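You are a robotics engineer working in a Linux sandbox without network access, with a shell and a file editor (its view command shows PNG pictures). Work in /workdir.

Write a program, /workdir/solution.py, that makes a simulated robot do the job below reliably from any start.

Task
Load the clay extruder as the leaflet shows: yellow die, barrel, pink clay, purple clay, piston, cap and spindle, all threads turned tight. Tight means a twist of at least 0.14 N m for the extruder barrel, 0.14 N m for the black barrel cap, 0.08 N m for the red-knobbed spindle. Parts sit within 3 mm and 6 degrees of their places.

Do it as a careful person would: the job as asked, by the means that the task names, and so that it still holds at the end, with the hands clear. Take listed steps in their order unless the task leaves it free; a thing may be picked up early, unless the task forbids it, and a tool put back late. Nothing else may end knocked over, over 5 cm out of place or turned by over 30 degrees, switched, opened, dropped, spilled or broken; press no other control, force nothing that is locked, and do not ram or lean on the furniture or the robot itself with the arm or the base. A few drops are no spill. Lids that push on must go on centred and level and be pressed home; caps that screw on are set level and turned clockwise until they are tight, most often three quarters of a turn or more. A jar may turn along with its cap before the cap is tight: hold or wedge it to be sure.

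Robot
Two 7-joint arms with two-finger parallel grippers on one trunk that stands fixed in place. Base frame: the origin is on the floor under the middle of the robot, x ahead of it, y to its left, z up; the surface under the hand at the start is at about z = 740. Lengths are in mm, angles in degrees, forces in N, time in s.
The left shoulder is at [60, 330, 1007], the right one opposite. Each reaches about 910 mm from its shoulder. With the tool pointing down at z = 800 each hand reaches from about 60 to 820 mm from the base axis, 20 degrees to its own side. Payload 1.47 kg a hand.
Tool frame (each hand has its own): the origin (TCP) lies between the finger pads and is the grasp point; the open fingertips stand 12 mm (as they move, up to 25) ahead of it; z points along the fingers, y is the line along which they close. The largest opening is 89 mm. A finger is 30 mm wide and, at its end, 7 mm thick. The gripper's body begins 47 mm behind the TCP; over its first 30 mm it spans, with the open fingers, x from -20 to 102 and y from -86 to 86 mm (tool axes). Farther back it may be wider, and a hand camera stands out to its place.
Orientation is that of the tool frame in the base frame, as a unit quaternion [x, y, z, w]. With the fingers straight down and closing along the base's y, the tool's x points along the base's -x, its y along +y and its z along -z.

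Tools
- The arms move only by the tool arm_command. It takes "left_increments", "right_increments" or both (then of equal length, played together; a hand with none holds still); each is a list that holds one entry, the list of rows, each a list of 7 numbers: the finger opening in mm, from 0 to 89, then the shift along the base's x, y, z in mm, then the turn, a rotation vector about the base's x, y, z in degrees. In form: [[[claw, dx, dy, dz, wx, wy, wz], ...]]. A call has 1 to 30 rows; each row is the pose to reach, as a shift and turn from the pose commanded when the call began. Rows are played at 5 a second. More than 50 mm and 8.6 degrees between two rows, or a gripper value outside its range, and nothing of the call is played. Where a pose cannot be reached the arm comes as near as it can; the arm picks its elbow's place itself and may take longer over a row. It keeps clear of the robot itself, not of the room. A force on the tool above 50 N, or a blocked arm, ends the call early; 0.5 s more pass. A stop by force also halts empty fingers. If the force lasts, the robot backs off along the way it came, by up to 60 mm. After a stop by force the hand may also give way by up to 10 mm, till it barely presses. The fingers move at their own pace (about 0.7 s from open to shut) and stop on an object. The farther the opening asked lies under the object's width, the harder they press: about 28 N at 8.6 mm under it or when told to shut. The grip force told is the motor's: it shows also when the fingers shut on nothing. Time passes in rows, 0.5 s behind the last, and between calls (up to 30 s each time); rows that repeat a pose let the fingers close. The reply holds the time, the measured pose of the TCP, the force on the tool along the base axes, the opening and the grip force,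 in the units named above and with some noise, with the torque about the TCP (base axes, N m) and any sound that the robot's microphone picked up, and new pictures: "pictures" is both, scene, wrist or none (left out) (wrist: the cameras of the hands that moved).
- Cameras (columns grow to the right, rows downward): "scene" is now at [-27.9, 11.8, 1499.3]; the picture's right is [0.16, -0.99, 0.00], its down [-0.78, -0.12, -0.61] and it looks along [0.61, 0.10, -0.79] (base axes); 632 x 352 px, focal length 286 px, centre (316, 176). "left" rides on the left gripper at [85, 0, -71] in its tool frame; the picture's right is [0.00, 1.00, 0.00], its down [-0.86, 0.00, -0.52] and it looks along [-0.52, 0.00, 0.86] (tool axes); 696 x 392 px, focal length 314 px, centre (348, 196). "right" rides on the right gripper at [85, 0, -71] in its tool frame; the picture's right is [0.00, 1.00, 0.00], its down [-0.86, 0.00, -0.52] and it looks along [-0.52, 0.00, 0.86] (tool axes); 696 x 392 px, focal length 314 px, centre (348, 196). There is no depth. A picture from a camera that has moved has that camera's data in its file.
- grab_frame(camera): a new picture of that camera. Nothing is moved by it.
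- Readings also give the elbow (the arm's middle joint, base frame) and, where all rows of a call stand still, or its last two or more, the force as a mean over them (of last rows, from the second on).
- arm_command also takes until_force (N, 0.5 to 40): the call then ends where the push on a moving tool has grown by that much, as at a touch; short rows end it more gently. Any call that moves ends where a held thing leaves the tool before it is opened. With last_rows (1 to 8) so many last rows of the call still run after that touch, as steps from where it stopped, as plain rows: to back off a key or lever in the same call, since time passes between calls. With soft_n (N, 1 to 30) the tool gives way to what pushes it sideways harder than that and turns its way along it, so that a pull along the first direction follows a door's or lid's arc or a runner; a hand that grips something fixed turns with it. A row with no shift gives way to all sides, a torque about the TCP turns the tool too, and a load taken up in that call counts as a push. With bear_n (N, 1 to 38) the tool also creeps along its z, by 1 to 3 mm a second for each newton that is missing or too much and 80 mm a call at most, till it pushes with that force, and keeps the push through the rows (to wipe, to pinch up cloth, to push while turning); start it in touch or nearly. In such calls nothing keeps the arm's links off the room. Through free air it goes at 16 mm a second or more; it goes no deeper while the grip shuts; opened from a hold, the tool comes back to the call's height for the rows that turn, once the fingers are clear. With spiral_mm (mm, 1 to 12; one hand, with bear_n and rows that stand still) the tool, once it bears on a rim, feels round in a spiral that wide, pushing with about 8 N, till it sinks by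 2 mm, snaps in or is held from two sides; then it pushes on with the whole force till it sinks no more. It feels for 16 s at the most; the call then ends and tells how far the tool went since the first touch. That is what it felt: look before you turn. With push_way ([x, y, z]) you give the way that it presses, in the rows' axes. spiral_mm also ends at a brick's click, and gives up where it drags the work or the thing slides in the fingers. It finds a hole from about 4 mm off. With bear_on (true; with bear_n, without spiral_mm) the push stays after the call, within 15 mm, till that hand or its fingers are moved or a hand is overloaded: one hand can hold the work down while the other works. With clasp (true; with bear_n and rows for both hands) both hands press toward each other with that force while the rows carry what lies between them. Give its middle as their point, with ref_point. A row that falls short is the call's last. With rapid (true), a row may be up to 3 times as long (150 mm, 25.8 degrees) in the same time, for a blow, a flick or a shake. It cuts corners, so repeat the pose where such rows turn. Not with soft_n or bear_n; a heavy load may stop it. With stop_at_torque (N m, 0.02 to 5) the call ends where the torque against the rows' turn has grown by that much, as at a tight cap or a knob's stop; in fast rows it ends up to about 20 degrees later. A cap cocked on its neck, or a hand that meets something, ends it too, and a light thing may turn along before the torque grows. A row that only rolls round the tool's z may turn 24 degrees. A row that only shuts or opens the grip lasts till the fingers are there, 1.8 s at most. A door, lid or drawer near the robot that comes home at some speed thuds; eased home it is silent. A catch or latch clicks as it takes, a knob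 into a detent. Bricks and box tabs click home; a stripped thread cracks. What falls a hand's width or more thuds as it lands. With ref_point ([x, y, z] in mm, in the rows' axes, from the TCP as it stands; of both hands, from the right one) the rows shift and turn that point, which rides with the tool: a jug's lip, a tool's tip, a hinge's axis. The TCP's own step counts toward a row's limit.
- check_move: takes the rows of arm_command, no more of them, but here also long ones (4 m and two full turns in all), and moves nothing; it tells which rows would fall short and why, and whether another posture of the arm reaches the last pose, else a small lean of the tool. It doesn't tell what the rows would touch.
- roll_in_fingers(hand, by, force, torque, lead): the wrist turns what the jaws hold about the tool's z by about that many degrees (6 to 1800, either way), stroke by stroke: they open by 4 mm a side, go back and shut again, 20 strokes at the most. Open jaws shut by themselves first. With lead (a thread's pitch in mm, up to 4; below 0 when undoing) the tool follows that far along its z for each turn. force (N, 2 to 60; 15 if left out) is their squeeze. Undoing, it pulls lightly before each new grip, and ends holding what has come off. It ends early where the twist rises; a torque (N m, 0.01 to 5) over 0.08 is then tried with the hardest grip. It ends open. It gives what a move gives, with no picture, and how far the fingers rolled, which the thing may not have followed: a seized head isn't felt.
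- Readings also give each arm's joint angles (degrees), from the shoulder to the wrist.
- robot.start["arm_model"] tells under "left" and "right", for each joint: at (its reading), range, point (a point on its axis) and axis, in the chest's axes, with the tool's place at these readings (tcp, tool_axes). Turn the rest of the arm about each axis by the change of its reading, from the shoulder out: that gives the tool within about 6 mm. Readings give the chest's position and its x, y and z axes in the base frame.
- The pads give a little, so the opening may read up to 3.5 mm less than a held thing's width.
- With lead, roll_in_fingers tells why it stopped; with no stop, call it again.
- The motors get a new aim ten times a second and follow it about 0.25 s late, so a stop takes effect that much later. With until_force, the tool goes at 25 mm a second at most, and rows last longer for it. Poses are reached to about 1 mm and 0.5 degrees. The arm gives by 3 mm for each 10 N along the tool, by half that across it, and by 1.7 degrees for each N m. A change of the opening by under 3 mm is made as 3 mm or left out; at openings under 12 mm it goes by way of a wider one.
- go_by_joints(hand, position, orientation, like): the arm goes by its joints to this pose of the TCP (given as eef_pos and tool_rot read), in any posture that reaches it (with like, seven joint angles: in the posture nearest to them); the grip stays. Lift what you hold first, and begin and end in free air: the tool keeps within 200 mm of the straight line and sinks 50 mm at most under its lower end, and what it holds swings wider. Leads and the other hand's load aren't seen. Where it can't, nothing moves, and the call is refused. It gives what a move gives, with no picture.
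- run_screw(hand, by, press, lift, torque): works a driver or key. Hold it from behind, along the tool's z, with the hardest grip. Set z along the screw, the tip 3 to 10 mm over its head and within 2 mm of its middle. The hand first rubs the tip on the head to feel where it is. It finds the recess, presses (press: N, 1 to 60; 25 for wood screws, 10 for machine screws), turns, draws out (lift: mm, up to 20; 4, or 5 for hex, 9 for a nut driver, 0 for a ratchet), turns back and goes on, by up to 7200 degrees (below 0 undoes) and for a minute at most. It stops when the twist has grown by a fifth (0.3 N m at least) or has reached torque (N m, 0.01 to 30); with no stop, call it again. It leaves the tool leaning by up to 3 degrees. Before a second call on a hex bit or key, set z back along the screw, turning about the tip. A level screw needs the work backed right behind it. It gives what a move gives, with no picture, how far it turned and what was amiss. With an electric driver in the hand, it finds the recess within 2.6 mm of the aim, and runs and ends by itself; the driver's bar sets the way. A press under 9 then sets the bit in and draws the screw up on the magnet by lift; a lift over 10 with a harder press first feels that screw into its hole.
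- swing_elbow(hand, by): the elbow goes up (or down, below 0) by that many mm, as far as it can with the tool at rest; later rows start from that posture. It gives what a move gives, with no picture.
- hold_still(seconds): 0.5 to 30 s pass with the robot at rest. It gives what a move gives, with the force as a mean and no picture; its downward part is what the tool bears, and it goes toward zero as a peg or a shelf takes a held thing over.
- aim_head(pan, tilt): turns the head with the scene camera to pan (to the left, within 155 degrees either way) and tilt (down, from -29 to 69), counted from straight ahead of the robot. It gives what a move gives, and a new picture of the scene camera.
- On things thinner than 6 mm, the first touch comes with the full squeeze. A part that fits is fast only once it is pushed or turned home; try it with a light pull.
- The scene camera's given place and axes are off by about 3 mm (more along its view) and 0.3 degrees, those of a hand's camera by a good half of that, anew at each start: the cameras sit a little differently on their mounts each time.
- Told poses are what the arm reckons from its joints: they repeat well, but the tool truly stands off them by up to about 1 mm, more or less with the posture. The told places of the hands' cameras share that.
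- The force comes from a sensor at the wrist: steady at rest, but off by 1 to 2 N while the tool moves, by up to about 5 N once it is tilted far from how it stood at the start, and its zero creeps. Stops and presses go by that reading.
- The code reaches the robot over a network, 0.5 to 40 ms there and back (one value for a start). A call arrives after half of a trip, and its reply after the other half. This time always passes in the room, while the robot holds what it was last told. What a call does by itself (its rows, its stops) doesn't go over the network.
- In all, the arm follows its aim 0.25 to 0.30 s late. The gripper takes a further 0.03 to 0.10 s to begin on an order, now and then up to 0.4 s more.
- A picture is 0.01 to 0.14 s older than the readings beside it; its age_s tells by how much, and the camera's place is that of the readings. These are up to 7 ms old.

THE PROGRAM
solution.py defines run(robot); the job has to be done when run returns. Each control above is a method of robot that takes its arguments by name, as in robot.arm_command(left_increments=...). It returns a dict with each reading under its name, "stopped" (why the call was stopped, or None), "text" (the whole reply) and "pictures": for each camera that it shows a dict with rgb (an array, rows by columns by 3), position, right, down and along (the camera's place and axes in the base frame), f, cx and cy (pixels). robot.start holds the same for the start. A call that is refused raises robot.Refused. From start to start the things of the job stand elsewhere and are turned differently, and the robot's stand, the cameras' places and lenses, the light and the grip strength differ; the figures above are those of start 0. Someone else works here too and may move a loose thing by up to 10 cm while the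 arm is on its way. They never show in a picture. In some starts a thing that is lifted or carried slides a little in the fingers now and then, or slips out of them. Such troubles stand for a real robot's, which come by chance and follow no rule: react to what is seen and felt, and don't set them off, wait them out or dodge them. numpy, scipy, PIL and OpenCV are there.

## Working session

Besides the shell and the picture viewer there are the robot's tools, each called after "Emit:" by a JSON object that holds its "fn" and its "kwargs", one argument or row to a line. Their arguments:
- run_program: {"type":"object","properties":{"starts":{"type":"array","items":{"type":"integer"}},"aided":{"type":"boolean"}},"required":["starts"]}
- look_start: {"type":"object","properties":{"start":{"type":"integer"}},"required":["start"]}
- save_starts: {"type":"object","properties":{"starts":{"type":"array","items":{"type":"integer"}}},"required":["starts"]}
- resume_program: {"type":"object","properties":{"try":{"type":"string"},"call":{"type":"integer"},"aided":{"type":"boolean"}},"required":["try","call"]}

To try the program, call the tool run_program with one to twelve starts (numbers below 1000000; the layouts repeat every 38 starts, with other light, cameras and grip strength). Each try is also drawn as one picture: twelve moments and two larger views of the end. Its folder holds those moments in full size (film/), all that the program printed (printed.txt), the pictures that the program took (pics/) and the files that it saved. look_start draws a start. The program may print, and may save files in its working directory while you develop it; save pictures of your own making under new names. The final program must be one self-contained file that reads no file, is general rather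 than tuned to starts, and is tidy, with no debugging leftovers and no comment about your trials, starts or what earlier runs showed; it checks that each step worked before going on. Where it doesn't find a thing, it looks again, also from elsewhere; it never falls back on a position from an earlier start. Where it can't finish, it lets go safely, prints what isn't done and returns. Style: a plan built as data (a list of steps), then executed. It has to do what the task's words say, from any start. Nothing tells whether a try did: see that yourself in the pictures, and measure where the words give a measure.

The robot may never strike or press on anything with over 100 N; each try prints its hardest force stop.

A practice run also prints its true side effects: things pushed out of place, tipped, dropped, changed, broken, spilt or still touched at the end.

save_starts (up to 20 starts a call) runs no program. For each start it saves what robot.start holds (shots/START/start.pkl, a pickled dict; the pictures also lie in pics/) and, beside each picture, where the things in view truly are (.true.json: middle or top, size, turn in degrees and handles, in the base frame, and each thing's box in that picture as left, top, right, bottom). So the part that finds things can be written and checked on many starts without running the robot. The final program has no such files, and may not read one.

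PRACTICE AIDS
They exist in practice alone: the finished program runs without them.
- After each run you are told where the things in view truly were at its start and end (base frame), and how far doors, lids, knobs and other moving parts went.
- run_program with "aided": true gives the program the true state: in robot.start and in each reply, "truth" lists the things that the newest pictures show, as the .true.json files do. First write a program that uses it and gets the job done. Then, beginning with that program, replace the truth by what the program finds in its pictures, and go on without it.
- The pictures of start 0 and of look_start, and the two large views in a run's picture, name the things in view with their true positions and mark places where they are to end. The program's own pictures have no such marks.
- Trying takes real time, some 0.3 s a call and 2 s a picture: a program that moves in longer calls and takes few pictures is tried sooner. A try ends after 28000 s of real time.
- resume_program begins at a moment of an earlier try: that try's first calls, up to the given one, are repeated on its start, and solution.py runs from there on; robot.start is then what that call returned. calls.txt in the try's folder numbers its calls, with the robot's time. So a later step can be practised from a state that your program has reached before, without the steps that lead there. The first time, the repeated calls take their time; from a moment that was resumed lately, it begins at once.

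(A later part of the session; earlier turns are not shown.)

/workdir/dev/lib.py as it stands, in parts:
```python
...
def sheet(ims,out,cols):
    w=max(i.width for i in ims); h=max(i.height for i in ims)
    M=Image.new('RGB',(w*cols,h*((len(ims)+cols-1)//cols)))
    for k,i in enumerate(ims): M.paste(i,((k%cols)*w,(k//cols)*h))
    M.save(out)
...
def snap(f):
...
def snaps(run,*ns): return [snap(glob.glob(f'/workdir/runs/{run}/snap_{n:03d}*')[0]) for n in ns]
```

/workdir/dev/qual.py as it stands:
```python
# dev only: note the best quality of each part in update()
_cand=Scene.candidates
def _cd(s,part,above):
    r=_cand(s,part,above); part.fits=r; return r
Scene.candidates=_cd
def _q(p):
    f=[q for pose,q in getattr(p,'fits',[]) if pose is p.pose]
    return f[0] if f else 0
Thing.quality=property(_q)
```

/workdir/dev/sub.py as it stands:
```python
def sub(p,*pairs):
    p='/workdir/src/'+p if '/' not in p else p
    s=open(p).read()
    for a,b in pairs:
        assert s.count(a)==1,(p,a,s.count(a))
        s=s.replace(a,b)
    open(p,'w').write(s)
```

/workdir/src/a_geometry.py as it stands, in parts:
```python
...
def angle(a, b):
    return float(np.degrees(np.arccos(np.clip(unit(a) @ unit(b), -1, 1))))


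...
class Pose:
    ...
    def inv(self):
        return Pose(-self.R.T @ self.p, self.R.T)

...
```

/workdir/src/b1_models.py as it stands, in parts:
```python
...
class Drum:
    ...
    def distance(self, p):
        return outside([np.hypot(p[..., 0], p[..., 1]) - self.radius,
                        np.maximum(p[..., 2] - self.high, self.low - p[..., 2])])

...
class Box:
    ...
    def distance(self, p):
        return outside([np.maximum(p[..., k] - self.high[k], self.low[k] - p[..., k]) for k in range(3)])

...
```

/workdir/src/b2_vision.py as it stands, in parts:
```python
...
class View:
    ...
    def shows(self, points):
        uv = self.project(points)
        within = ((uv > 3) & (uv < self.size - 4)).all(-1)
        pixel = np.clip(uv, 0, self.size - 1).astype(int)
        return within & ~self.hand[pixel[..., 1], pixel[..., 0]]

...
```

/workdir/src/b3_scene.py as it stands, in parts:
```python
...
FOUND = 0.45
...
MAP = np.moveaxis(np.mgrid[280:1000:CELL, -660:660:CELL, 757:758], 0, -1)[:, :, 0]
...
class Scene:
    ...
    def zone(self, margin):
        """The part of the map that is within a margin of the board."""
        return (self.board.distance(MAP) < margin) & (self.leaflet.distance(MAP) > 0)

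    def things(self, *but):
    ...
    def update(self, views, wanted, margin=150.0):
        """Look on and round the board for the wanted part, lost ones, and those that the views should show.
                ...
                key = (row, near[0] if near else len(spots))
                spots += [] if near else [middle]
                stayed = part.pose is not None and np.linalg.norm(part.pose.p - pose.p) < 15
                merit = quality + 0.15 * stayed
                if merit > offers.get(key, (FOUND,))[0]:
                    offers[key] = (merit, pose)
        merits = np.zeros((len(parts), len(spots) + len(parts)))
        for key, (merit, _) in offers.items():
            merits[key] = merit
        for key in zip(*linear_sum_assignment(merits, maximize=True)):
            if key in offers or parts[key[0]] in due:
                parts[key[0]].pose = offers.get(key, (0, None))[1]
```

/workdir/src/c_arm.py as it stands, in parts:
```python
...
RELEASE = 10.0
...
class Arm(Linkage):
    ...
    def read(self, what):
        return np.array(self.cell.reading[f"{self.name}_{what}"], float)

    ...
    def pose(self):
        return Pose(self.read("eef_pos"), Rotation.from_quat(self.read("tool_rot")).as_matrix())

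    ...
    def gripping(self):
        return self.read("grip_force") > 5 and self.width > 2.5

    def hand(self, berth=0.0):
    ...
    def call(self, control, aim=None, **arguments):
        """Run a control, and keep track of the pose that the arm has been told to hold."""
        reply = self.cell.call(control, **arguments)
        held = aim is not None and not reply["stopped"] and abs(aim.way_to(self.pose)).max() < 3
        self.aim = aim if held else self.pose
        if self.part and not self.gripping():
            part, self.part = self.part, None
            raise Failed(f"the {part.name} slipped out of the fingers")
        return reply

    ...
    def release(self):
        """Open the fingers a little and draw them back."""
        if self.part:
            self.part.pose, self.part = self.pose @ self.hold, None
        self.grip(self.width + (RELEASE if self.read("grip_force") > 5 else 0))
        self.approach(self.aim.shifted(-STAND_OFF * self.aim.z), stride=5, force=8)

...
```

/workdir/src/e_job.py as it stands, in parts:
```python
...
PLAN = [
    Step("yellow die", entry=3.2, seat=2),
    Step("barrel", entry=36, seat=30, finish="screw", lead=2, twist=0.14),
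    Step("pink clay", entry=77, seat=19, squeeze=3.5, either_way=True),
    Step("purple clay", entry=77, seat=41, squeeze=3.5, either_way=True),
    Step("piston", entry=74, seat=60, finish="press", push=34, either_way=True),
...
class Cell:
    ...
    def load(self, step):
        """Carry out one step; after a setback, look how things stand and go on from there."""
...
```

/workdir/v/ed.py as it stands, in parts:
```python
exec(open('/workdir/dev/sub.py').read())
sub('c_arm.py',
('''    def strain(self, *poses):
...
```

```bash
cd /workdir
./lg 033_start121; ls runs/033_start121 runs/033_start121/film
```

```text
[0 0s cpu0] ==== STEP 0 yellow die
[25 40s cpu9] survey {'yellow die': '0.85', 'barrel': '0.69', 'pink clay': '0.87', 'purple clay': '0.91', 'piston': '0.89', 'cap': '0.86', 'spindle': '0.77', 'green die': '0.88', 'red die': '0.92'} st
[45 88s cpu17] FAILED in locate the yellow die does not show from close by
[64 121s cpu22] FAILED in locate the yellow die does not show from close by
[84 156s cpu28] FAILED in locate the yellow die does not show from close by
[96 176s cpu32] locate yellow die [719.9  31.2 754.5] t0.0 q0.87 true ([720.0, 30.0, 754.0], 0) lost ['piston']
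[96 176s cpu49] grasp True left c261 lean60 pit60 w24 o16 h[-15.    0.   22.6]
[101 202s cpu49]    stand-off q0.89 [-0.3  0.1 -0. ]
[104 210s cpu49] picked yellow die w 23.2 22.0 hold [-15.   -0.3  22.7] [ 49.7  -0.2 -28.5]
[115 232s cpu51]    fits 0.92 0.87 0.87 0.88 0.86 0.89 0.88
[115 232s cpu51] watch [ 575.1 -100.4  832.3] t0.3 true ([575.0, -100.0, 832.0], 1) hold [-14.6   0.4  24. ] [ 49.8  -0.2 -28.4] stand [ 575.4 -100.2  816.9] ([581.0, -100.0, 783.0], 0)
[118 236s cpu51] enter True [-0.3  0.  -0.7]
[134 268s cpu52]    fits 0.96 0.96 0.84 0.90 0.86 0.91
[134 268s cpu52] inspect 0.6373845946685606 [ 574.4 -100.8  819.6] t0.4 true ([575.0, -100.0, 819.0], 0) stand [ 574.8 -100.6  816.9]
[134 268s cpu52] ==== STEP 1 barrel
[141 281s cpu55] locate barrel [ 693.7 -137.3  767.9] t96.0 q0.85 true ([694.0, -137.0, 768.0], 96) lost ['piston']
[141 281s cpu56] grasp True right c110 lean6 pit90 w29 o16 h[-0.1  0.  17.2]
[146 291s cpu56]    stand-off q0.80 [-0.4  0.2  0. ]
[149 298s cpu56] picked barrel w 28.7 21.5 hold [ 0.  -0.1 17.2] [57.3 -0.1  0.1]
[162 327s cpu58]    fits 0.69 0.40 0.45 0.37 0.65 0.25 0.31
[162 327s cpu58] watch [574.9 -99.3 877. ] t0.5 true ([575.0, -101.0, 877.0], 0) hold [ 0.8  0.7 18.7] [57.3 -0.1  0.4] stand [575.6 -98.4 817. ] ([581.0, -100.0, 783.0], 0)
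[165 332s cpu58] enter True [-0.5  0.1  0.4]
[181 367s cpu61]    fits 0.66 0.67 0.42 0.32 0.39 0.44
[181 367s cpu61] inspect 6.6414468802798865 [574.5 -99.5 853.6] t0.1 true ([575.0, -100.0, 853.0], 0) stand [574.6 -99.7 817. ]
[191 449s cpu61]    roll ['fingers rolled: 900.0', 'strokes: 7']
[192 461s cpu61]    roll ['fingers rolled: 10.0', 'strokes: 2', 'stopped: the twist at the wrist rose to the torque asked for']
[192 461s cpu61]       stop tighten roll_in_fingers the twist at the wrist rose to the torque asked for
[196 467s cpu61] tighten True
[206 484s cpu62]    fits 0.67 0.67 0.24 0.18 0.33 0.28
[206 484s cpu62] inspect 0.6213400474276796 [574.5 -99.8 847.6] t0.1 true ([575.0, -100.0, 847.0], 0) stand [ 574.4 -100.   817. ]
[206 484s cpu62] ==== STEP 2 pink clay
[214 499s cpu65] locate pink clay [ 500.4 -187.7  760. ] t0.0 q0.94 true ([501.0, -188.0, 760.0], 0) lost []
[214 499s cpu71] grasp True right c40 lean0 pit0 w19 o16 h[ 0.   0.  23.7]
[218 513s cpu71]    stand-off q0.00 [ 0.1 -0.2  0. ]
[218 513s cpu71] FAILED in pick the pink clay is no longer where it was
[229 532s cpu75] locate pink clay [ 527.3 -249.6  760.1] t0.0 q0.96 true ([528.0, -250.0, 760.0], 0) lost []
[229 532s cpu79] grasp True right c42 lean0 pit0 w19 o16 h[-0.  -0.  23.7]
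[233 544s cpu80]    stand-off q0.95 [ 0.2 -0.6  0. ]
[236 551s cpu80] picked pink clay w 18.3 5.7 hold [-0.1  0.3 23.8] [  0.1   0.1 -57.3]
[247 573s cpu82]    fits 0.86 0.82 0.79 0.77 0.78 0.80 0.79
[247 573s cpu82] watch [574.9 -99.1 908. ] t0.2 true ([574.0, -100.0, 909.0], 0) hold [ 0.9  0.3 25.7] [  0.1   0.1 -57.3] stand [575.4 -98.8 817.1] ([581.0, -100.0, 783.0], 0)
[250 578s cpu82] enter True [-0.  -0.1 -1.4]
[264 602s cpu83]    fits -0.00 0.03 -0.06 -0.04 -0.05 -0.06
[264 602s cpu83] inspect 0.0 [574.7 -99.8 836.1] t0.0 true ([576.0, -99.0, 836.0], 0) stand [574.7 -99.8 817.1]
[264 602s cpu83] ==== STEP 3 purple clay
[271 614s cpu85] locate purple clay [502.5 -95.  760. ] t0.0 q0.97 true ([503.0, -95.0, 760.0], 0) lost []
[271 614s cpu102] grasp True right c76 lean15 pit15 w19 o16 h[ 2.1  0.  25.4]
[275 639s cpu102]    stand-off q0.97 [ 0.8 -0.   0. ]
[278 646s cpu102] picked purple clay w 18.8 6.0 hold [ 2.1  0.2 25.8] [-14.7  -0.1 -55.4]
[282 655s cpu102] FAILED in insert the purple clay slipped out of the fingers
[381 809s cpu127] FAILED in survey the purple clay is nowhere to be seen
[381 809s cpu127] FAILED in locate the purple clay is nowhere to be seen
[475 963s cpu150] FAILED in survey the purple clay is nowhere to be seen
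[475 963s cpu150] FAILED in locate the purple clay is nowhere to be seen
[570 1118s cpu171] FAILED in survey the purple clay is nowhere to be seen
[570 1118s cpu171] FAILED in locate the purple clay is nowhere to be seen
[663 1270s cpu191] FAILED in survey the purple clay is nowhere to be seen
[663 1270s cpu191] FAILED in locate the purple clay is nowhere to be seen
[757 1426s cpu212] FAILED in survey the purple clay is nowhere to be seen
[757 1426s cpu212] FAILED in locate the purple clay is nowhere to be seen
[853 1583s cpu233] FAILED in survey the purple clay is nowhere to be seen
[853 1583s cpu233] FAILED in locate the purple clay is nowhere to be seen
[946 1741s cpu253] FAILED in survey the purple clay is nowhere to be seen
[946 1741s cpu253] FAILED in locate the purple clay is nowhere to be seen
[1041 1899s cpu272] FAILED in survey the purple clay is nowhere to be seen
[1041 1899s cpu272] FAILED in locate the purple clay is nowhere to be seen
[1137 2057s cpu291] FAILED in survey the purple clay is nowhere to be seen
[1137 2057s cpu291] FAILED in locate the purple clay is nowhere to be seen
[1232 2212s cpu308] FAILED in survey the purple clay is nowhere to be seen
[1232 2212s cpu308] FAILED in locate the purple clay is nowhere to be seen
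[1327 2366s cpu328] FAILED in survey the purple clay is nowhere to be seen
[1327 2366s cpu328] FAILED in locate the purple clay is nowhere to be seen
runs/033_start121:
calls.txt
film
film.png
log.txt
pics
printed.txt
snap_000_survey.pkl
snap_001_survey.pkl
snap_002_survey.pkl
snap_003_survey.pkl
snap_004_locate.pkl
snap_005_locate.pkl
snap_006_locate.pkl
snap_007_locate.pkl
snap_008_locate.pkl
snap_009_locate.pkl
snap_010_locate.pkl
snap_011_locate.pkl
snap_012_locate.pkl
snap_013_locate.pkl
snap_014_locate.pkl
snap_015_locate.pkl
snap_016_locate.pkl
snap_017_locate.pkl
snap_018_locate.pkl
snap_019_locate.pkl
snap_020_locate.pkl
snap_021_locate.pkl
snap_022_locate.pkl
snap_023_locate.pkl
snap_024_locate.pkl
snap_025_locate.pkl
snap_026_pick.pkl
snap_027_watch.pkl
snap_028_watch.pkl
snap_029_inspect.pkl
snap_030_inspect.pkl
snap_031_locate.pkl
snap_032_locate.pkl
snap_033_pick.pkl
snap_034_watch.pkl
snap_035_watch.pkl
snap_036_inspect.pkl
snap_037_inspect.pkl
snap_038_inspect.pkl
snap_039_inspect.pkl
snap_040_locate.pkl
snap_041_locate.pkl
snap_042_pick.pkl
snap_043_locate.pkl
snap_044_locate.pkl
snap_045_locate.pkl
snap_046_locate.pkl
snap_047_pick.pkl
snap_048_watch.pkl
snap_049_watch.pkl
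snap_050_inspect.pkl
snap_051_inspect.pkl
snap_052_locate.pkl
snap_053_locate.pkl
snap_054_pick.pkl
snap_055_locate.pkl
snap_056_locate.pkl
snap_057_survey.pkl
snap_058_survey.pkl
snap_059_survey.pkl
snap_060_survey.pkl
snap_061_survey.pkl
snap_062_survey.pkl
snap_063_survey.pkl
snap_064_survey.pkl
snap_065_survey.pkl
snap_066_survey.pkl
snap_067_survey.pkl
snap_068_survey.pkl
snap_069_survey.pkl
snap_070_survey.pkl
snap_071_survey.pkl
snap_072_survey.pkl
snap_073_survey.pkl
snap_074_survey.pkl
snap_075_survey.pkl
snap_076_survey.pkl
snap_077_survey.pkl
snap_078_survey.pkl
snap_079_survey.pkl
snap_080_survey.pkl
snap_081_survey.pkl
snap_082_survey.pkl
snap_083_survey.pkl
snap_084_survey.pkl
snap_085_survey.pkl
snap_086_survey.pkl
snap_087_survey.pkl
snap_088_survey.pkl
snap_089_survey.pkl
snap_090_survey.pkl
snap_091_survey.pkl
snap_092_survey.pkl
snap_093_survey.pkl
snap_094_survey.pkl
snap_095_survey.pkl
snap_096_survey.pkl
snap_097_survey.pkl
snap_098_survey.pkl
snap_099_survey.pkl
snap_100_survey.pkl
snap_101_survey.pkl
snap_102_survey.pkl
snap_103_survey.pkl
snap_104_survey.pkl
snap_105_survey.pkl
snap_106_survey.pkl
snap_107_survey.pkl
snap_108_survey.pkl
snap_109_survey.pkl
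snap_110_survey.pkl
snap_111_survey.pkl
snap_112_survey.pkl
snap_113_survey.pkl
snap_114_survey.pkl
snap_115_survey.pkl
snap_116_survey.pkl
snap_117_survey.pkl
snap_118_survey.pkl
snap_119_survey.pkl
snap_120_survey.pkl
snap_121_survey.pkl
snap_122_survey.pkl
snap_123_survey.pkl
snap_124_survey.pkl
snap_125_survey.pkl
snap_126_survey.pkl
snap_127_survey.pkl
snap_128_survey.pkl
snap_129_survey.pkl
snap_130_survey.pkl
snap_131_survey.pkl
snap_132_survey.pkl
snap_133_survey.pkl
snap_134_survey.pkl
snap_135_survey.pkl
snap_136_survey.pkl
snap_137_survey.pkl
snap_138_survey.pkl
snap_139_survey.pkl
snap_140_survey.pkl
snap_141_survey.pkl
snap_142_survey.pkl
snap_143_survey.pkl
snap_144_survey.pkl
snap_145_survey.pkl
snap_146_survey.pkl
snap_147_survey.pkl
snap_148_survey.pkl
snap_149_survey.pkl
snap_150_survey.pkl
snap_151_survey.pkl
snap_152_survey.pkl
snap_153_survey.pkl
snap_154_survey.pkl
snap_155_survey.pkl
snap_156_survey.pkl
snap_157_survey.pkl
snap_158_survey.pkl
snap_159_survey.pkl
snap_160_survey.pkl
snap_161_survey.pkl
snap_162_survey.pkl
snap_163_survey.pkl
snap_164_survey.pkl
snap_165_survey.pkl
snap_166_survey.pkl
snap_167_survey.pkl
snap_168_survey.pkl
snap_169_survey.pkl
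snap_170_survey.pkl
snap_171_survey.pkl
snap_172_survey.pkl
snap_173_survey.pkl
snap_174_survey.pkl
snap_175_survey.pkl
snap_176_survey.pkl
snap_177_survey.pkl
snap_178_survey.pkl
snap_179_survey.pkl
snap_180_survey.pkl
snap_181_survey.pkl
snap_182_survey.pkl
snap_183_survey.pkl
snap_184_survey.pkl
snap_185_survey.pkl
snap_186_survey.pkl
snap_187_survey.pkl
snap_188_survey.pkl
snap_189_survey.pkl
snap_190_survey.pkl
snap_191_survey.pkl
snap_192_survey.pkl
snap_193_survey.pkl
snap_194_survey.pkl
snap_195_survey.pkl
snap_196_survey.pkl
snap_197_survey.pkl
snap_198_survey.pkl
snap_199_survey.pkl
snap_200_survey.pkl
snap_201_survey.pkl
snap_202_survey.pkl
snap_203_survey.pkl
snap_204_survey.pkl
snap_205_survey.pkl
snap_206_survey.pkl
snap_207_survey.pkl
snap_208_survey.pkl
snap_209_survey.pkl
snap_210_survey.pkl
snap_211_survey.pkl
snap_212_survey.pkl
snap_213_survey.pkl
snap_214_survey.pkl
snap_215_survey.pkl
snap_216_survey.pkl
snap_217_survey.pkl
snap_218_survey.pkl
snap_219_survey.pkl
snap_220_survey.pkl
snap_221_survey.pkl
snap_222_survey.pkl
snap_223_survey.pkl
snap_224_survey.pkl
snap_225_survey.pkl
snap_226_survey.pkl
snap_227_survey.pkl
snap_228_survey.pkl
snap_229_survey.pkl
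snap_230_survey.pkl
snap_231_survey.pkl
snap_232_survey.pkl
snap_233_survey.pkl
snap_234_survey.pkl
snap_235_survey.pkl
snap_236_survey.pkl
snap_237_survey.pkl
snap_238_survey.pkl
snap_239_survey.pkl
snap_240_survey.pkl
snap_241_survey.pkl
snap_242_survey.pkl
snap_243_survey.pkl
snap_244_survey.pkl
snap_245_survey.pkl
snap_246_survey.pkl
snap_247_survey.pkl
snap_248_survey.pkl
snap_249_survey.pkl
snap_250_survey.pkl
snap_251_survey.pkl
snap_252_survey.pkl
snap_253_survey.pkl
snap_254_survey.pkl
snap_255_survey.pkl
snap_256_survey.pkl
snap_257_survey.pkl
snap_258_survey.pkl
snap_259_survey.pkl
snap_260_survey.pkl
snap_261_survey.pkl
snap_262_survey.pkl
snap_263_survey.pkl
snap_264_survey.pkl
snap_265_survey.pkl
snap_266_survey.pkl
snap_267_survey.pkl
snap_268_survey.pkl
snap_269_survey.pkl
snap_270_survey.pkl
snap_271_survey.pkl
snap_272_survey.pkl
snap_273_survey.pkl
snap_274_survey.pkl
snap_275_survey.pkl
snap_276_survey.pkl
solution.py
state_0.pkl
state_1.pkl
state_2.pkl
state_3.pkl

runs/033_start121/film:
00_0s.png
01_56s.png
02_111s.png
03_207s.png
04_329s.png
05_569s.png
06_824s.png
07_1024s.png
08_1264s.png
09_1640s.png
10_2016s.png
11_2380s.png
```

```bash
cd /workdir && grep -h "picked p.* clay" runs/03[23]_*/log.txt | cut -c1-110; cat runs/033_start121/printed.txt | head -30; sed -n 275,290p runs/033_start121/calls.txt | cut -c1-260
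```

```text
[229 539s cpu50] picked pink clay w 18.9 17.9 hold [ 0.3 -0.2 23.4] [ -0.3  -0.  -57.3]
[271 619s cpu57] picked purple clay w 18.9 18.3 hold [ 0.  -0.2 23.8] [ -0.   -0.1 -57.3]
[254 620s cpu101] picked pink clay w 18.8 17.7 hold [-0.3 -0.2 23.3] [  0.1  -0.2 -57.3]
[298 706s cpu106] picked purple clay w 18.8 18.3 hold [ 0.4  0.3 23.2] [ -0.1   0.2 -57.3]
[150 369s cpu37] picked pink clay w 18.5 17.9 hold [-0.  -0.2 23.5] [ -0.1  -0.1 -57.3]
[211 482s cpu49] picked purple clay w 18.5 18.4 hold [-0.3 -0.1 23.5] [  0.1  -0.  -57.3]
[183 435s cpu44] picked pink clay w 18.9 18.3 hold [ 0.6  0.  22.8] [ -0.1   0.  -57.3]
[219 510s cpu56] picked pink clay w 18.9 17.6 hold [ 2.  -0.2 25. ] [-14.8  -0.1 -55.4]
[362 780s cpu348] picked pink clay w 18.7 21.4 hold [ 0.1  0.1 22.2] [  0.   -0.  -57.3]
[237 550s cpu80] picked pink clay w 18.5 18.5 hold [13.7  0.3 19.9] [-57.3  -0.2  -0.2]
[285 639s cpu87] picked purple clay w 18.5 18.3 hold [ 0.9 -0.4 24. ] [ -0.1   0.1 -57.3]
[157 435s cpu164] picked pink clay w 18.5 17.5 hold [13.9 -0.1 20.2] [57.3  0.1 -0. ]
[210 540s cpu170] picked purple clay w 18.9 18.2 hold [-0.2  0.  23.9] [ -0.1   0.1 -57.3]
[190 481s cpu73] picked pink clay w 18.5 18.8 hold [ 0.5  0.1 24.3] [ -0.1  -0.1 -57.3]
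[235 578s cpu89] picked purple clay w 18.5 18.8 hold [ 0.3 -0.1 24.1] [  0.1   0.1 -57.3]
[236 551s cpu80] picked pink clay w 18.3 5.7 hold [-0.1  0.3 23.8] [  0.1   0.1 -57.3]
[278 646s cpu102] picked purple clay w 18.8 6.0 hold [ 2.1  0.2 25.8] [-14.7  -0.1 -55.4]
[190 478s cpu52] picked pink clay w 18.5 5.6 hold [ 0.  -0.1 23.7] [ -0.    0.2 -57.3]
[257 610s cpu71] picked purple clay w 18.7 20.3 hold [13.  -0.3 20. ] [-57.3  -0.    0. ]
[208 496s cpu63] picked pink clay w 18.7 18.1 hold [-0.  -0.2 23.9] [  0.1   0.1 -57.3]
[255 597s cpu80] picked purple clay w 18.4 17.9 hold [-0.1  0.  24. ] [ -0.1  -0.1 -57.3]
[177 442s cpu60] picked pink clay w 18.5 18.3 hold [ 0.  -0.1 23.5] [ -0.2   0.  -57.3]
[224 537s cpu72] picked purple clay w 18.7 17.6 hold [-0.1 -0.2 24. ] [  0.   -0.2 -57.3]
[168 410s cpu52] picked pink clay w 18.5 18.8 hold [ 0.2  0.2 23.4] [ -0.1  -0.1 -57.3]
[214 507s cpu65] picked purple clay w 18.9 17.7 hold [ 0.1 -0.  24.4] [  0.1   0.2 -57.3]
[163 421s cpu61] picked pink clay w 18.4 18.9 hold [-0.5  0.2 24. ] [ -0.1  -0.1 -57.3]
[213 536s cpu80] picked purple clay w 18.4 18.7 hold [-0.2 -0.1 23.9] [  0.2   0.  -57.3]
[183 461s cpu67] picked pink clay w 18.9 16.2 hold [-0.4 -0.1 23.4] [  0.2  -0.3 -57.3]
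[227 560s cpu79] picked purple clay w 18.5 17.8 hold [ 0.3 -0.2 22.7] [ -0.2   0.1 -57.3]
[156 403s cpu40] picked pink clay w 18.4 5.8 hold [ 0.3  0.3 24. ] [ -0.   -0.1 -57.3]
[206 514s cpu54] picked purple clay w 18.8 6.1 hold [-0.5 -0.  23.2] [  0.2  -0.2 -57.3]
[174 445s cpu57] picked pink clay w 18.9 18.0 hold [ 0.1 -0.2 23.9] [  0.1   0.2 -57.3]
[228 572s cpu73] picked purple clay w 18.9 18.7 hold [-0.  -0.2 24. ] [ -0.1   0.2 -57.3]
[180 462s cpu60] picked pink clay w 18.9 18.3 hold [ 0.1 -0.1 24.2] [ -0.   -0.1 -57.3]
[231 566s cpu70] picked purple clay w 18.4 18.8 hold [13.7  0.2 19.9] [57.3  0.1 -0.1]
Setback: the yellow die does not show from close by.
Setback: the yellow die does not show from close by.
Setback: the yellow die does not show from close by.
Loaded: yellow die.
Loaded: barrel.
Setback: the pink clay is no longer where it was.
Loaded: pink clay.
Setback: the purple clay slipped out of the fingers.
Setback: the purple clay is nowhere to be seen.
Setback: the purple clay is nowhere to be seen.
Setback: the purple clay is nowhere to be seen.
Setback: the purple clay is nowhere to be seen.
Setback: the purple clay is nowhere to be seen.
Setback: the purple clay is nowhere to be seen.
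Setback: the purple clay is nowhere to be seen.
Setback: the purple clay is nowhere to be seen.
Setback: the purple clay is nowhere to be seen.
Setback: the purple clay is nowhere to be seen.
Setback: the purple clay is nowhere to be seen.
Giving up: the purple clay could not be loaded. Not done: purple clay, piston, cap, spindle.
275 638.8 s arm_command
276 641.9 s arm_command
277 643.6 s arm_command
278 645.9 s arm_command
279 647.5 s arm_command
280 650.0 s go_by_joints
281 652.4 s go_by_joints
282 654.8 s go_by_joints
283 657.2 s arm_command
284 660.1 s go_by_joints
285 662.0 s go_by_joints
286 666.7 s arm_command
287 667.4 s arm_command
288 668.9 s arm_command
289 669.6 s arm_command
290 671.9 s arm_command
```

View /workdir/runs/033_start121/film.png

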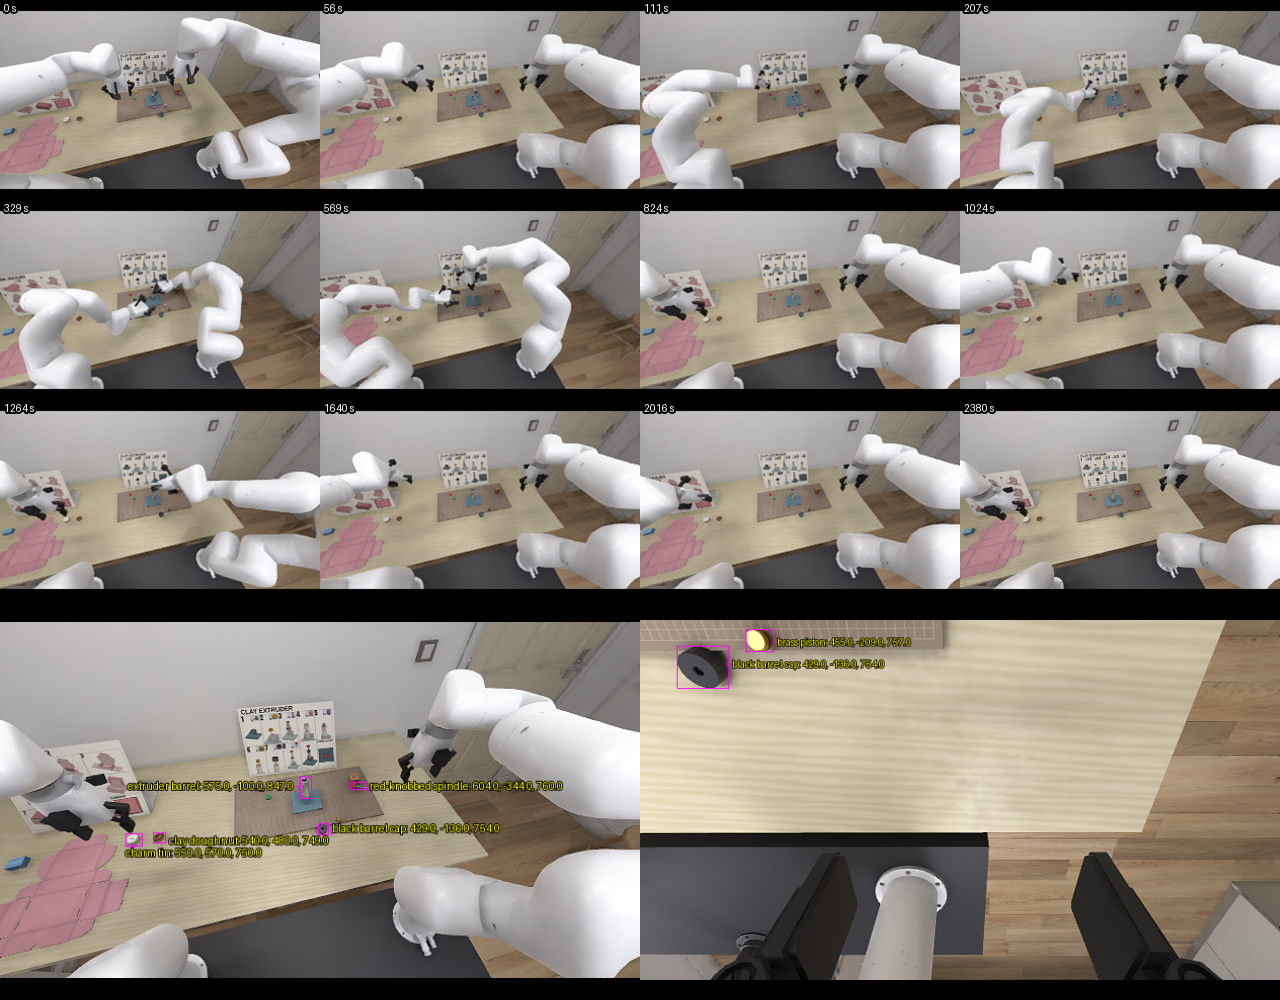

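```bash
cd /workdir && cat > dev/t1.py <<'E'
exec(open('/workdir/dev/lib.py').read())
last=None
for n in range(52,80):
    s=pickle.load(open(glob.glob(f'/workdir/runs/033_start121/snap_{n:03d}*')[0],'rb'))
    t=[t for t in s['truth'] if 'purple' in t['name']][0]
    if t['centre']!=last: print(n,s['call'],t); last=t['centre']
vs=snaps('033_start121',55,56,57,58,59,60)
sheet([Image.fromarray(v.rgb.astype('uint8')) for v in vs],'v/a.png',2)
E
python dev/t1.py
```

```text
52 269 {'name': 'purple clay slug', 'centre': [503.0, -95.0, 760.0], 'size': [19.0, 19.0, 22.0], 'yaw': -94.0, 'tilt': 0, 'foot_top_z': [749.0, 771.0]}
55 287 {'name': 'purple clay slug', 'centre': [575.0, -101.0, 858.0], 'size': [19.0, 19.0, 22.0], 'yaw': -12.0, 'tilt': 0, 'foot_top_z': [847.0, 869.0]}
```

View /workdir/v/a.png

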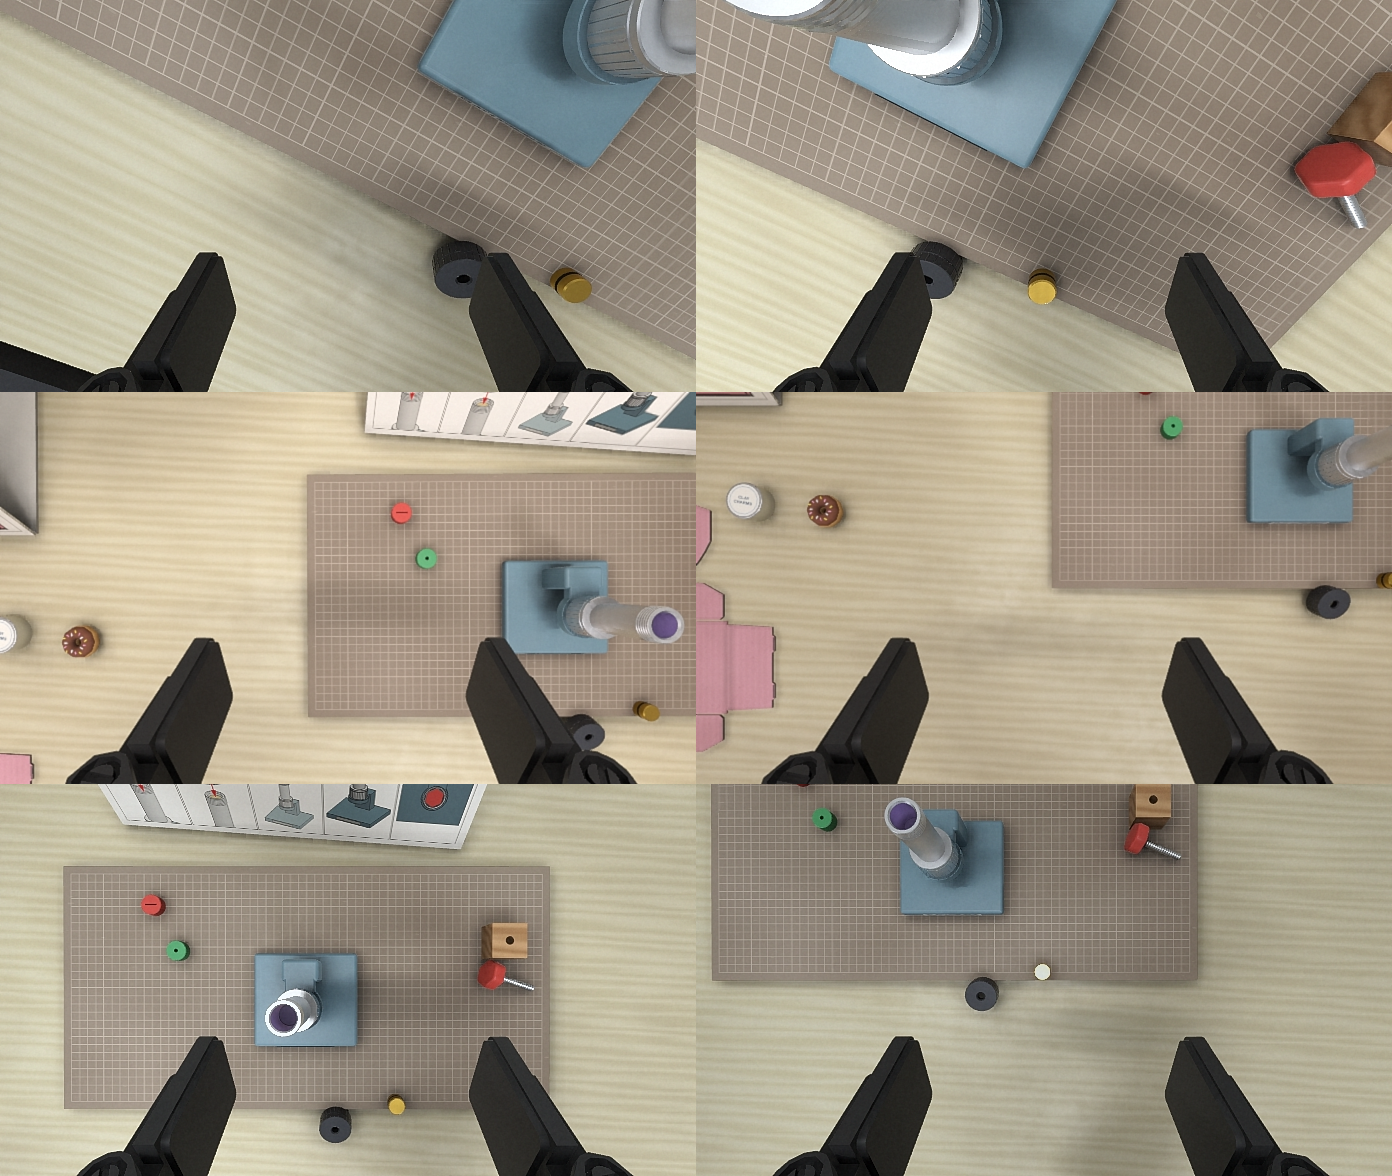

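```bash
cd /workdir && cp -r src old/src_033 && python - <<'E'
exec(open('dev/sub.py').read())
sub('b3_scene.py',
('''        """The part of the map that is within a margin of the board."""
        return (self.board.distance(MAP) < margin) & (self.leaflet.distance(MAP) > 0)
''','''        """The part of the map that is within a margin of the board and not hidden by the leaflet."""
        behind, aside, _ = np.moveaxis(self.leaflet.pose.inv() @ MAP, -1, 0)
        return (self.board.distance(MAP) < margin) & ((behind < 0) | (abs(aside) > 210 + 1.5 * behind))
'''),
('''            merits[key] = merit
''','''            merits[key] = merit - FOUND
'''),
('''            if key in offers or parts[key[0]] in due:
''','''            if parts[key[0]] in due:
'''))
sub('c_arm.py',
('''        return self.read("grip_force") > 5 and self.width > 2.5
''','''        return self.read("grip_force") > 2.5 and self.width > 2.5
'''),
('''            part, self.part = self.part, None
            raise''','''            part, self.part.pose, self.part = self.part, None, None
            raise'''),
('''(RELEASE if self.read("grip_force") > 5 else 0)''','''RELEASE * self.gripping()'''))
sub('e_job.py',
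('''seat=19, squeeze=3.5''','''seat=19, squeeze=5'''),('''seat=41, squeeze=3.5''','''seat=41, squeeze=5'''))
E
cat > dev/f4.py <<'E'
# offline test of close looks: python dev/f4.py run...
exec(open('/workdir/dev/lib.py').read())
import sys
NAME={'yellow die':'yellow hair die','barrel':'extruder barrel','pink clay':'pink clay slug','purple clay':'purple clay slug','piston':'brass piston','cap':'black barrel cap','spindle':'red-knobbed spindle','green die':'green rope die','red die':'red ribbon die'}
def pairs(run,tag):
    fs=sorted(glob.glob(f'/workdir/runs/{run}/snap_*')); k=0
    while k<len(fs)-1:
        if fs[k].endswith(tag+'.pkl') and fs[k+1].endswith(tag+'.pkl'):
            yield k,[snap(fs[k]),snap(fs[k+1])]; k+=2
        else: k+=1
if __name__=='__main__':
  for run in sys.argv[1:]:
    out=[]
    for k,vs in pairs(run,'locate'):
        S=vs[0].S; T=vs[1].T; want=S.parts[[s.part for s in PLAN if s.part in S.parts][0]]
        before={n:p.pose for n,p in S.parts.items()}
        S.update(vs,want)
        for n,p in S.parts.items():
            if p.pose is before[n] and p is not want: continue
            t=T[NAME[n]]; c=np.array(t['centre']); vis=sum(bool(v.shows(c[None])[0]) for v in vs)
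            if not p.pose:
                if vis==2: out.append(f'[{k}:{n}{"*"*(p is want)} LOST]')
                continue
            e=np.linalg.norm(p.pose.p-c); tl=angle(p.pose.z,Z); de=min(abs(tl-t['tilt']),abs(180-tl-t['tilt']))
            if e>(2 if p is want else 6) or (de>5 and p is want): out.append(f'[{k}:{n}{"*"*(p is want)} e{e:.1f} t{tl:.0f}/{t["tilt"]} q{p.quality:.2f} vis{vis}]')
    print(run,' '.join(out),flush=True)
E
(python dev/f4.py 033_start1{19,21,23,24,25,28} > v/o1.txt 2>&1 &) ; time python dev/f4.py 033_start1{29,31,34,38,39,47}; sleep 20; cat v/o1.txt
```

```text
033_start129 
033_start131 
033_start134 
033_start138 [4:yellow die* e5.1 t117/38 q0.56 vis2] [7:yellow die* LOST]
033_start139 
033_start147 
033_start119 [9:yellow die* e2.1 t1/0 q0.79 vis2]
033_start121 [6:spindle e231.3 t77/77 q0.50 vis0] [22:spindle e352.1 t77/77 q0.53 vis0]
033_start123 
033_start124 [49:cap* e2.1 t16/16 q0.69 vis2]
033_start125 
033_start128 
real	1m9.042s
user	1m7.754s
sys	0m0.574s
```

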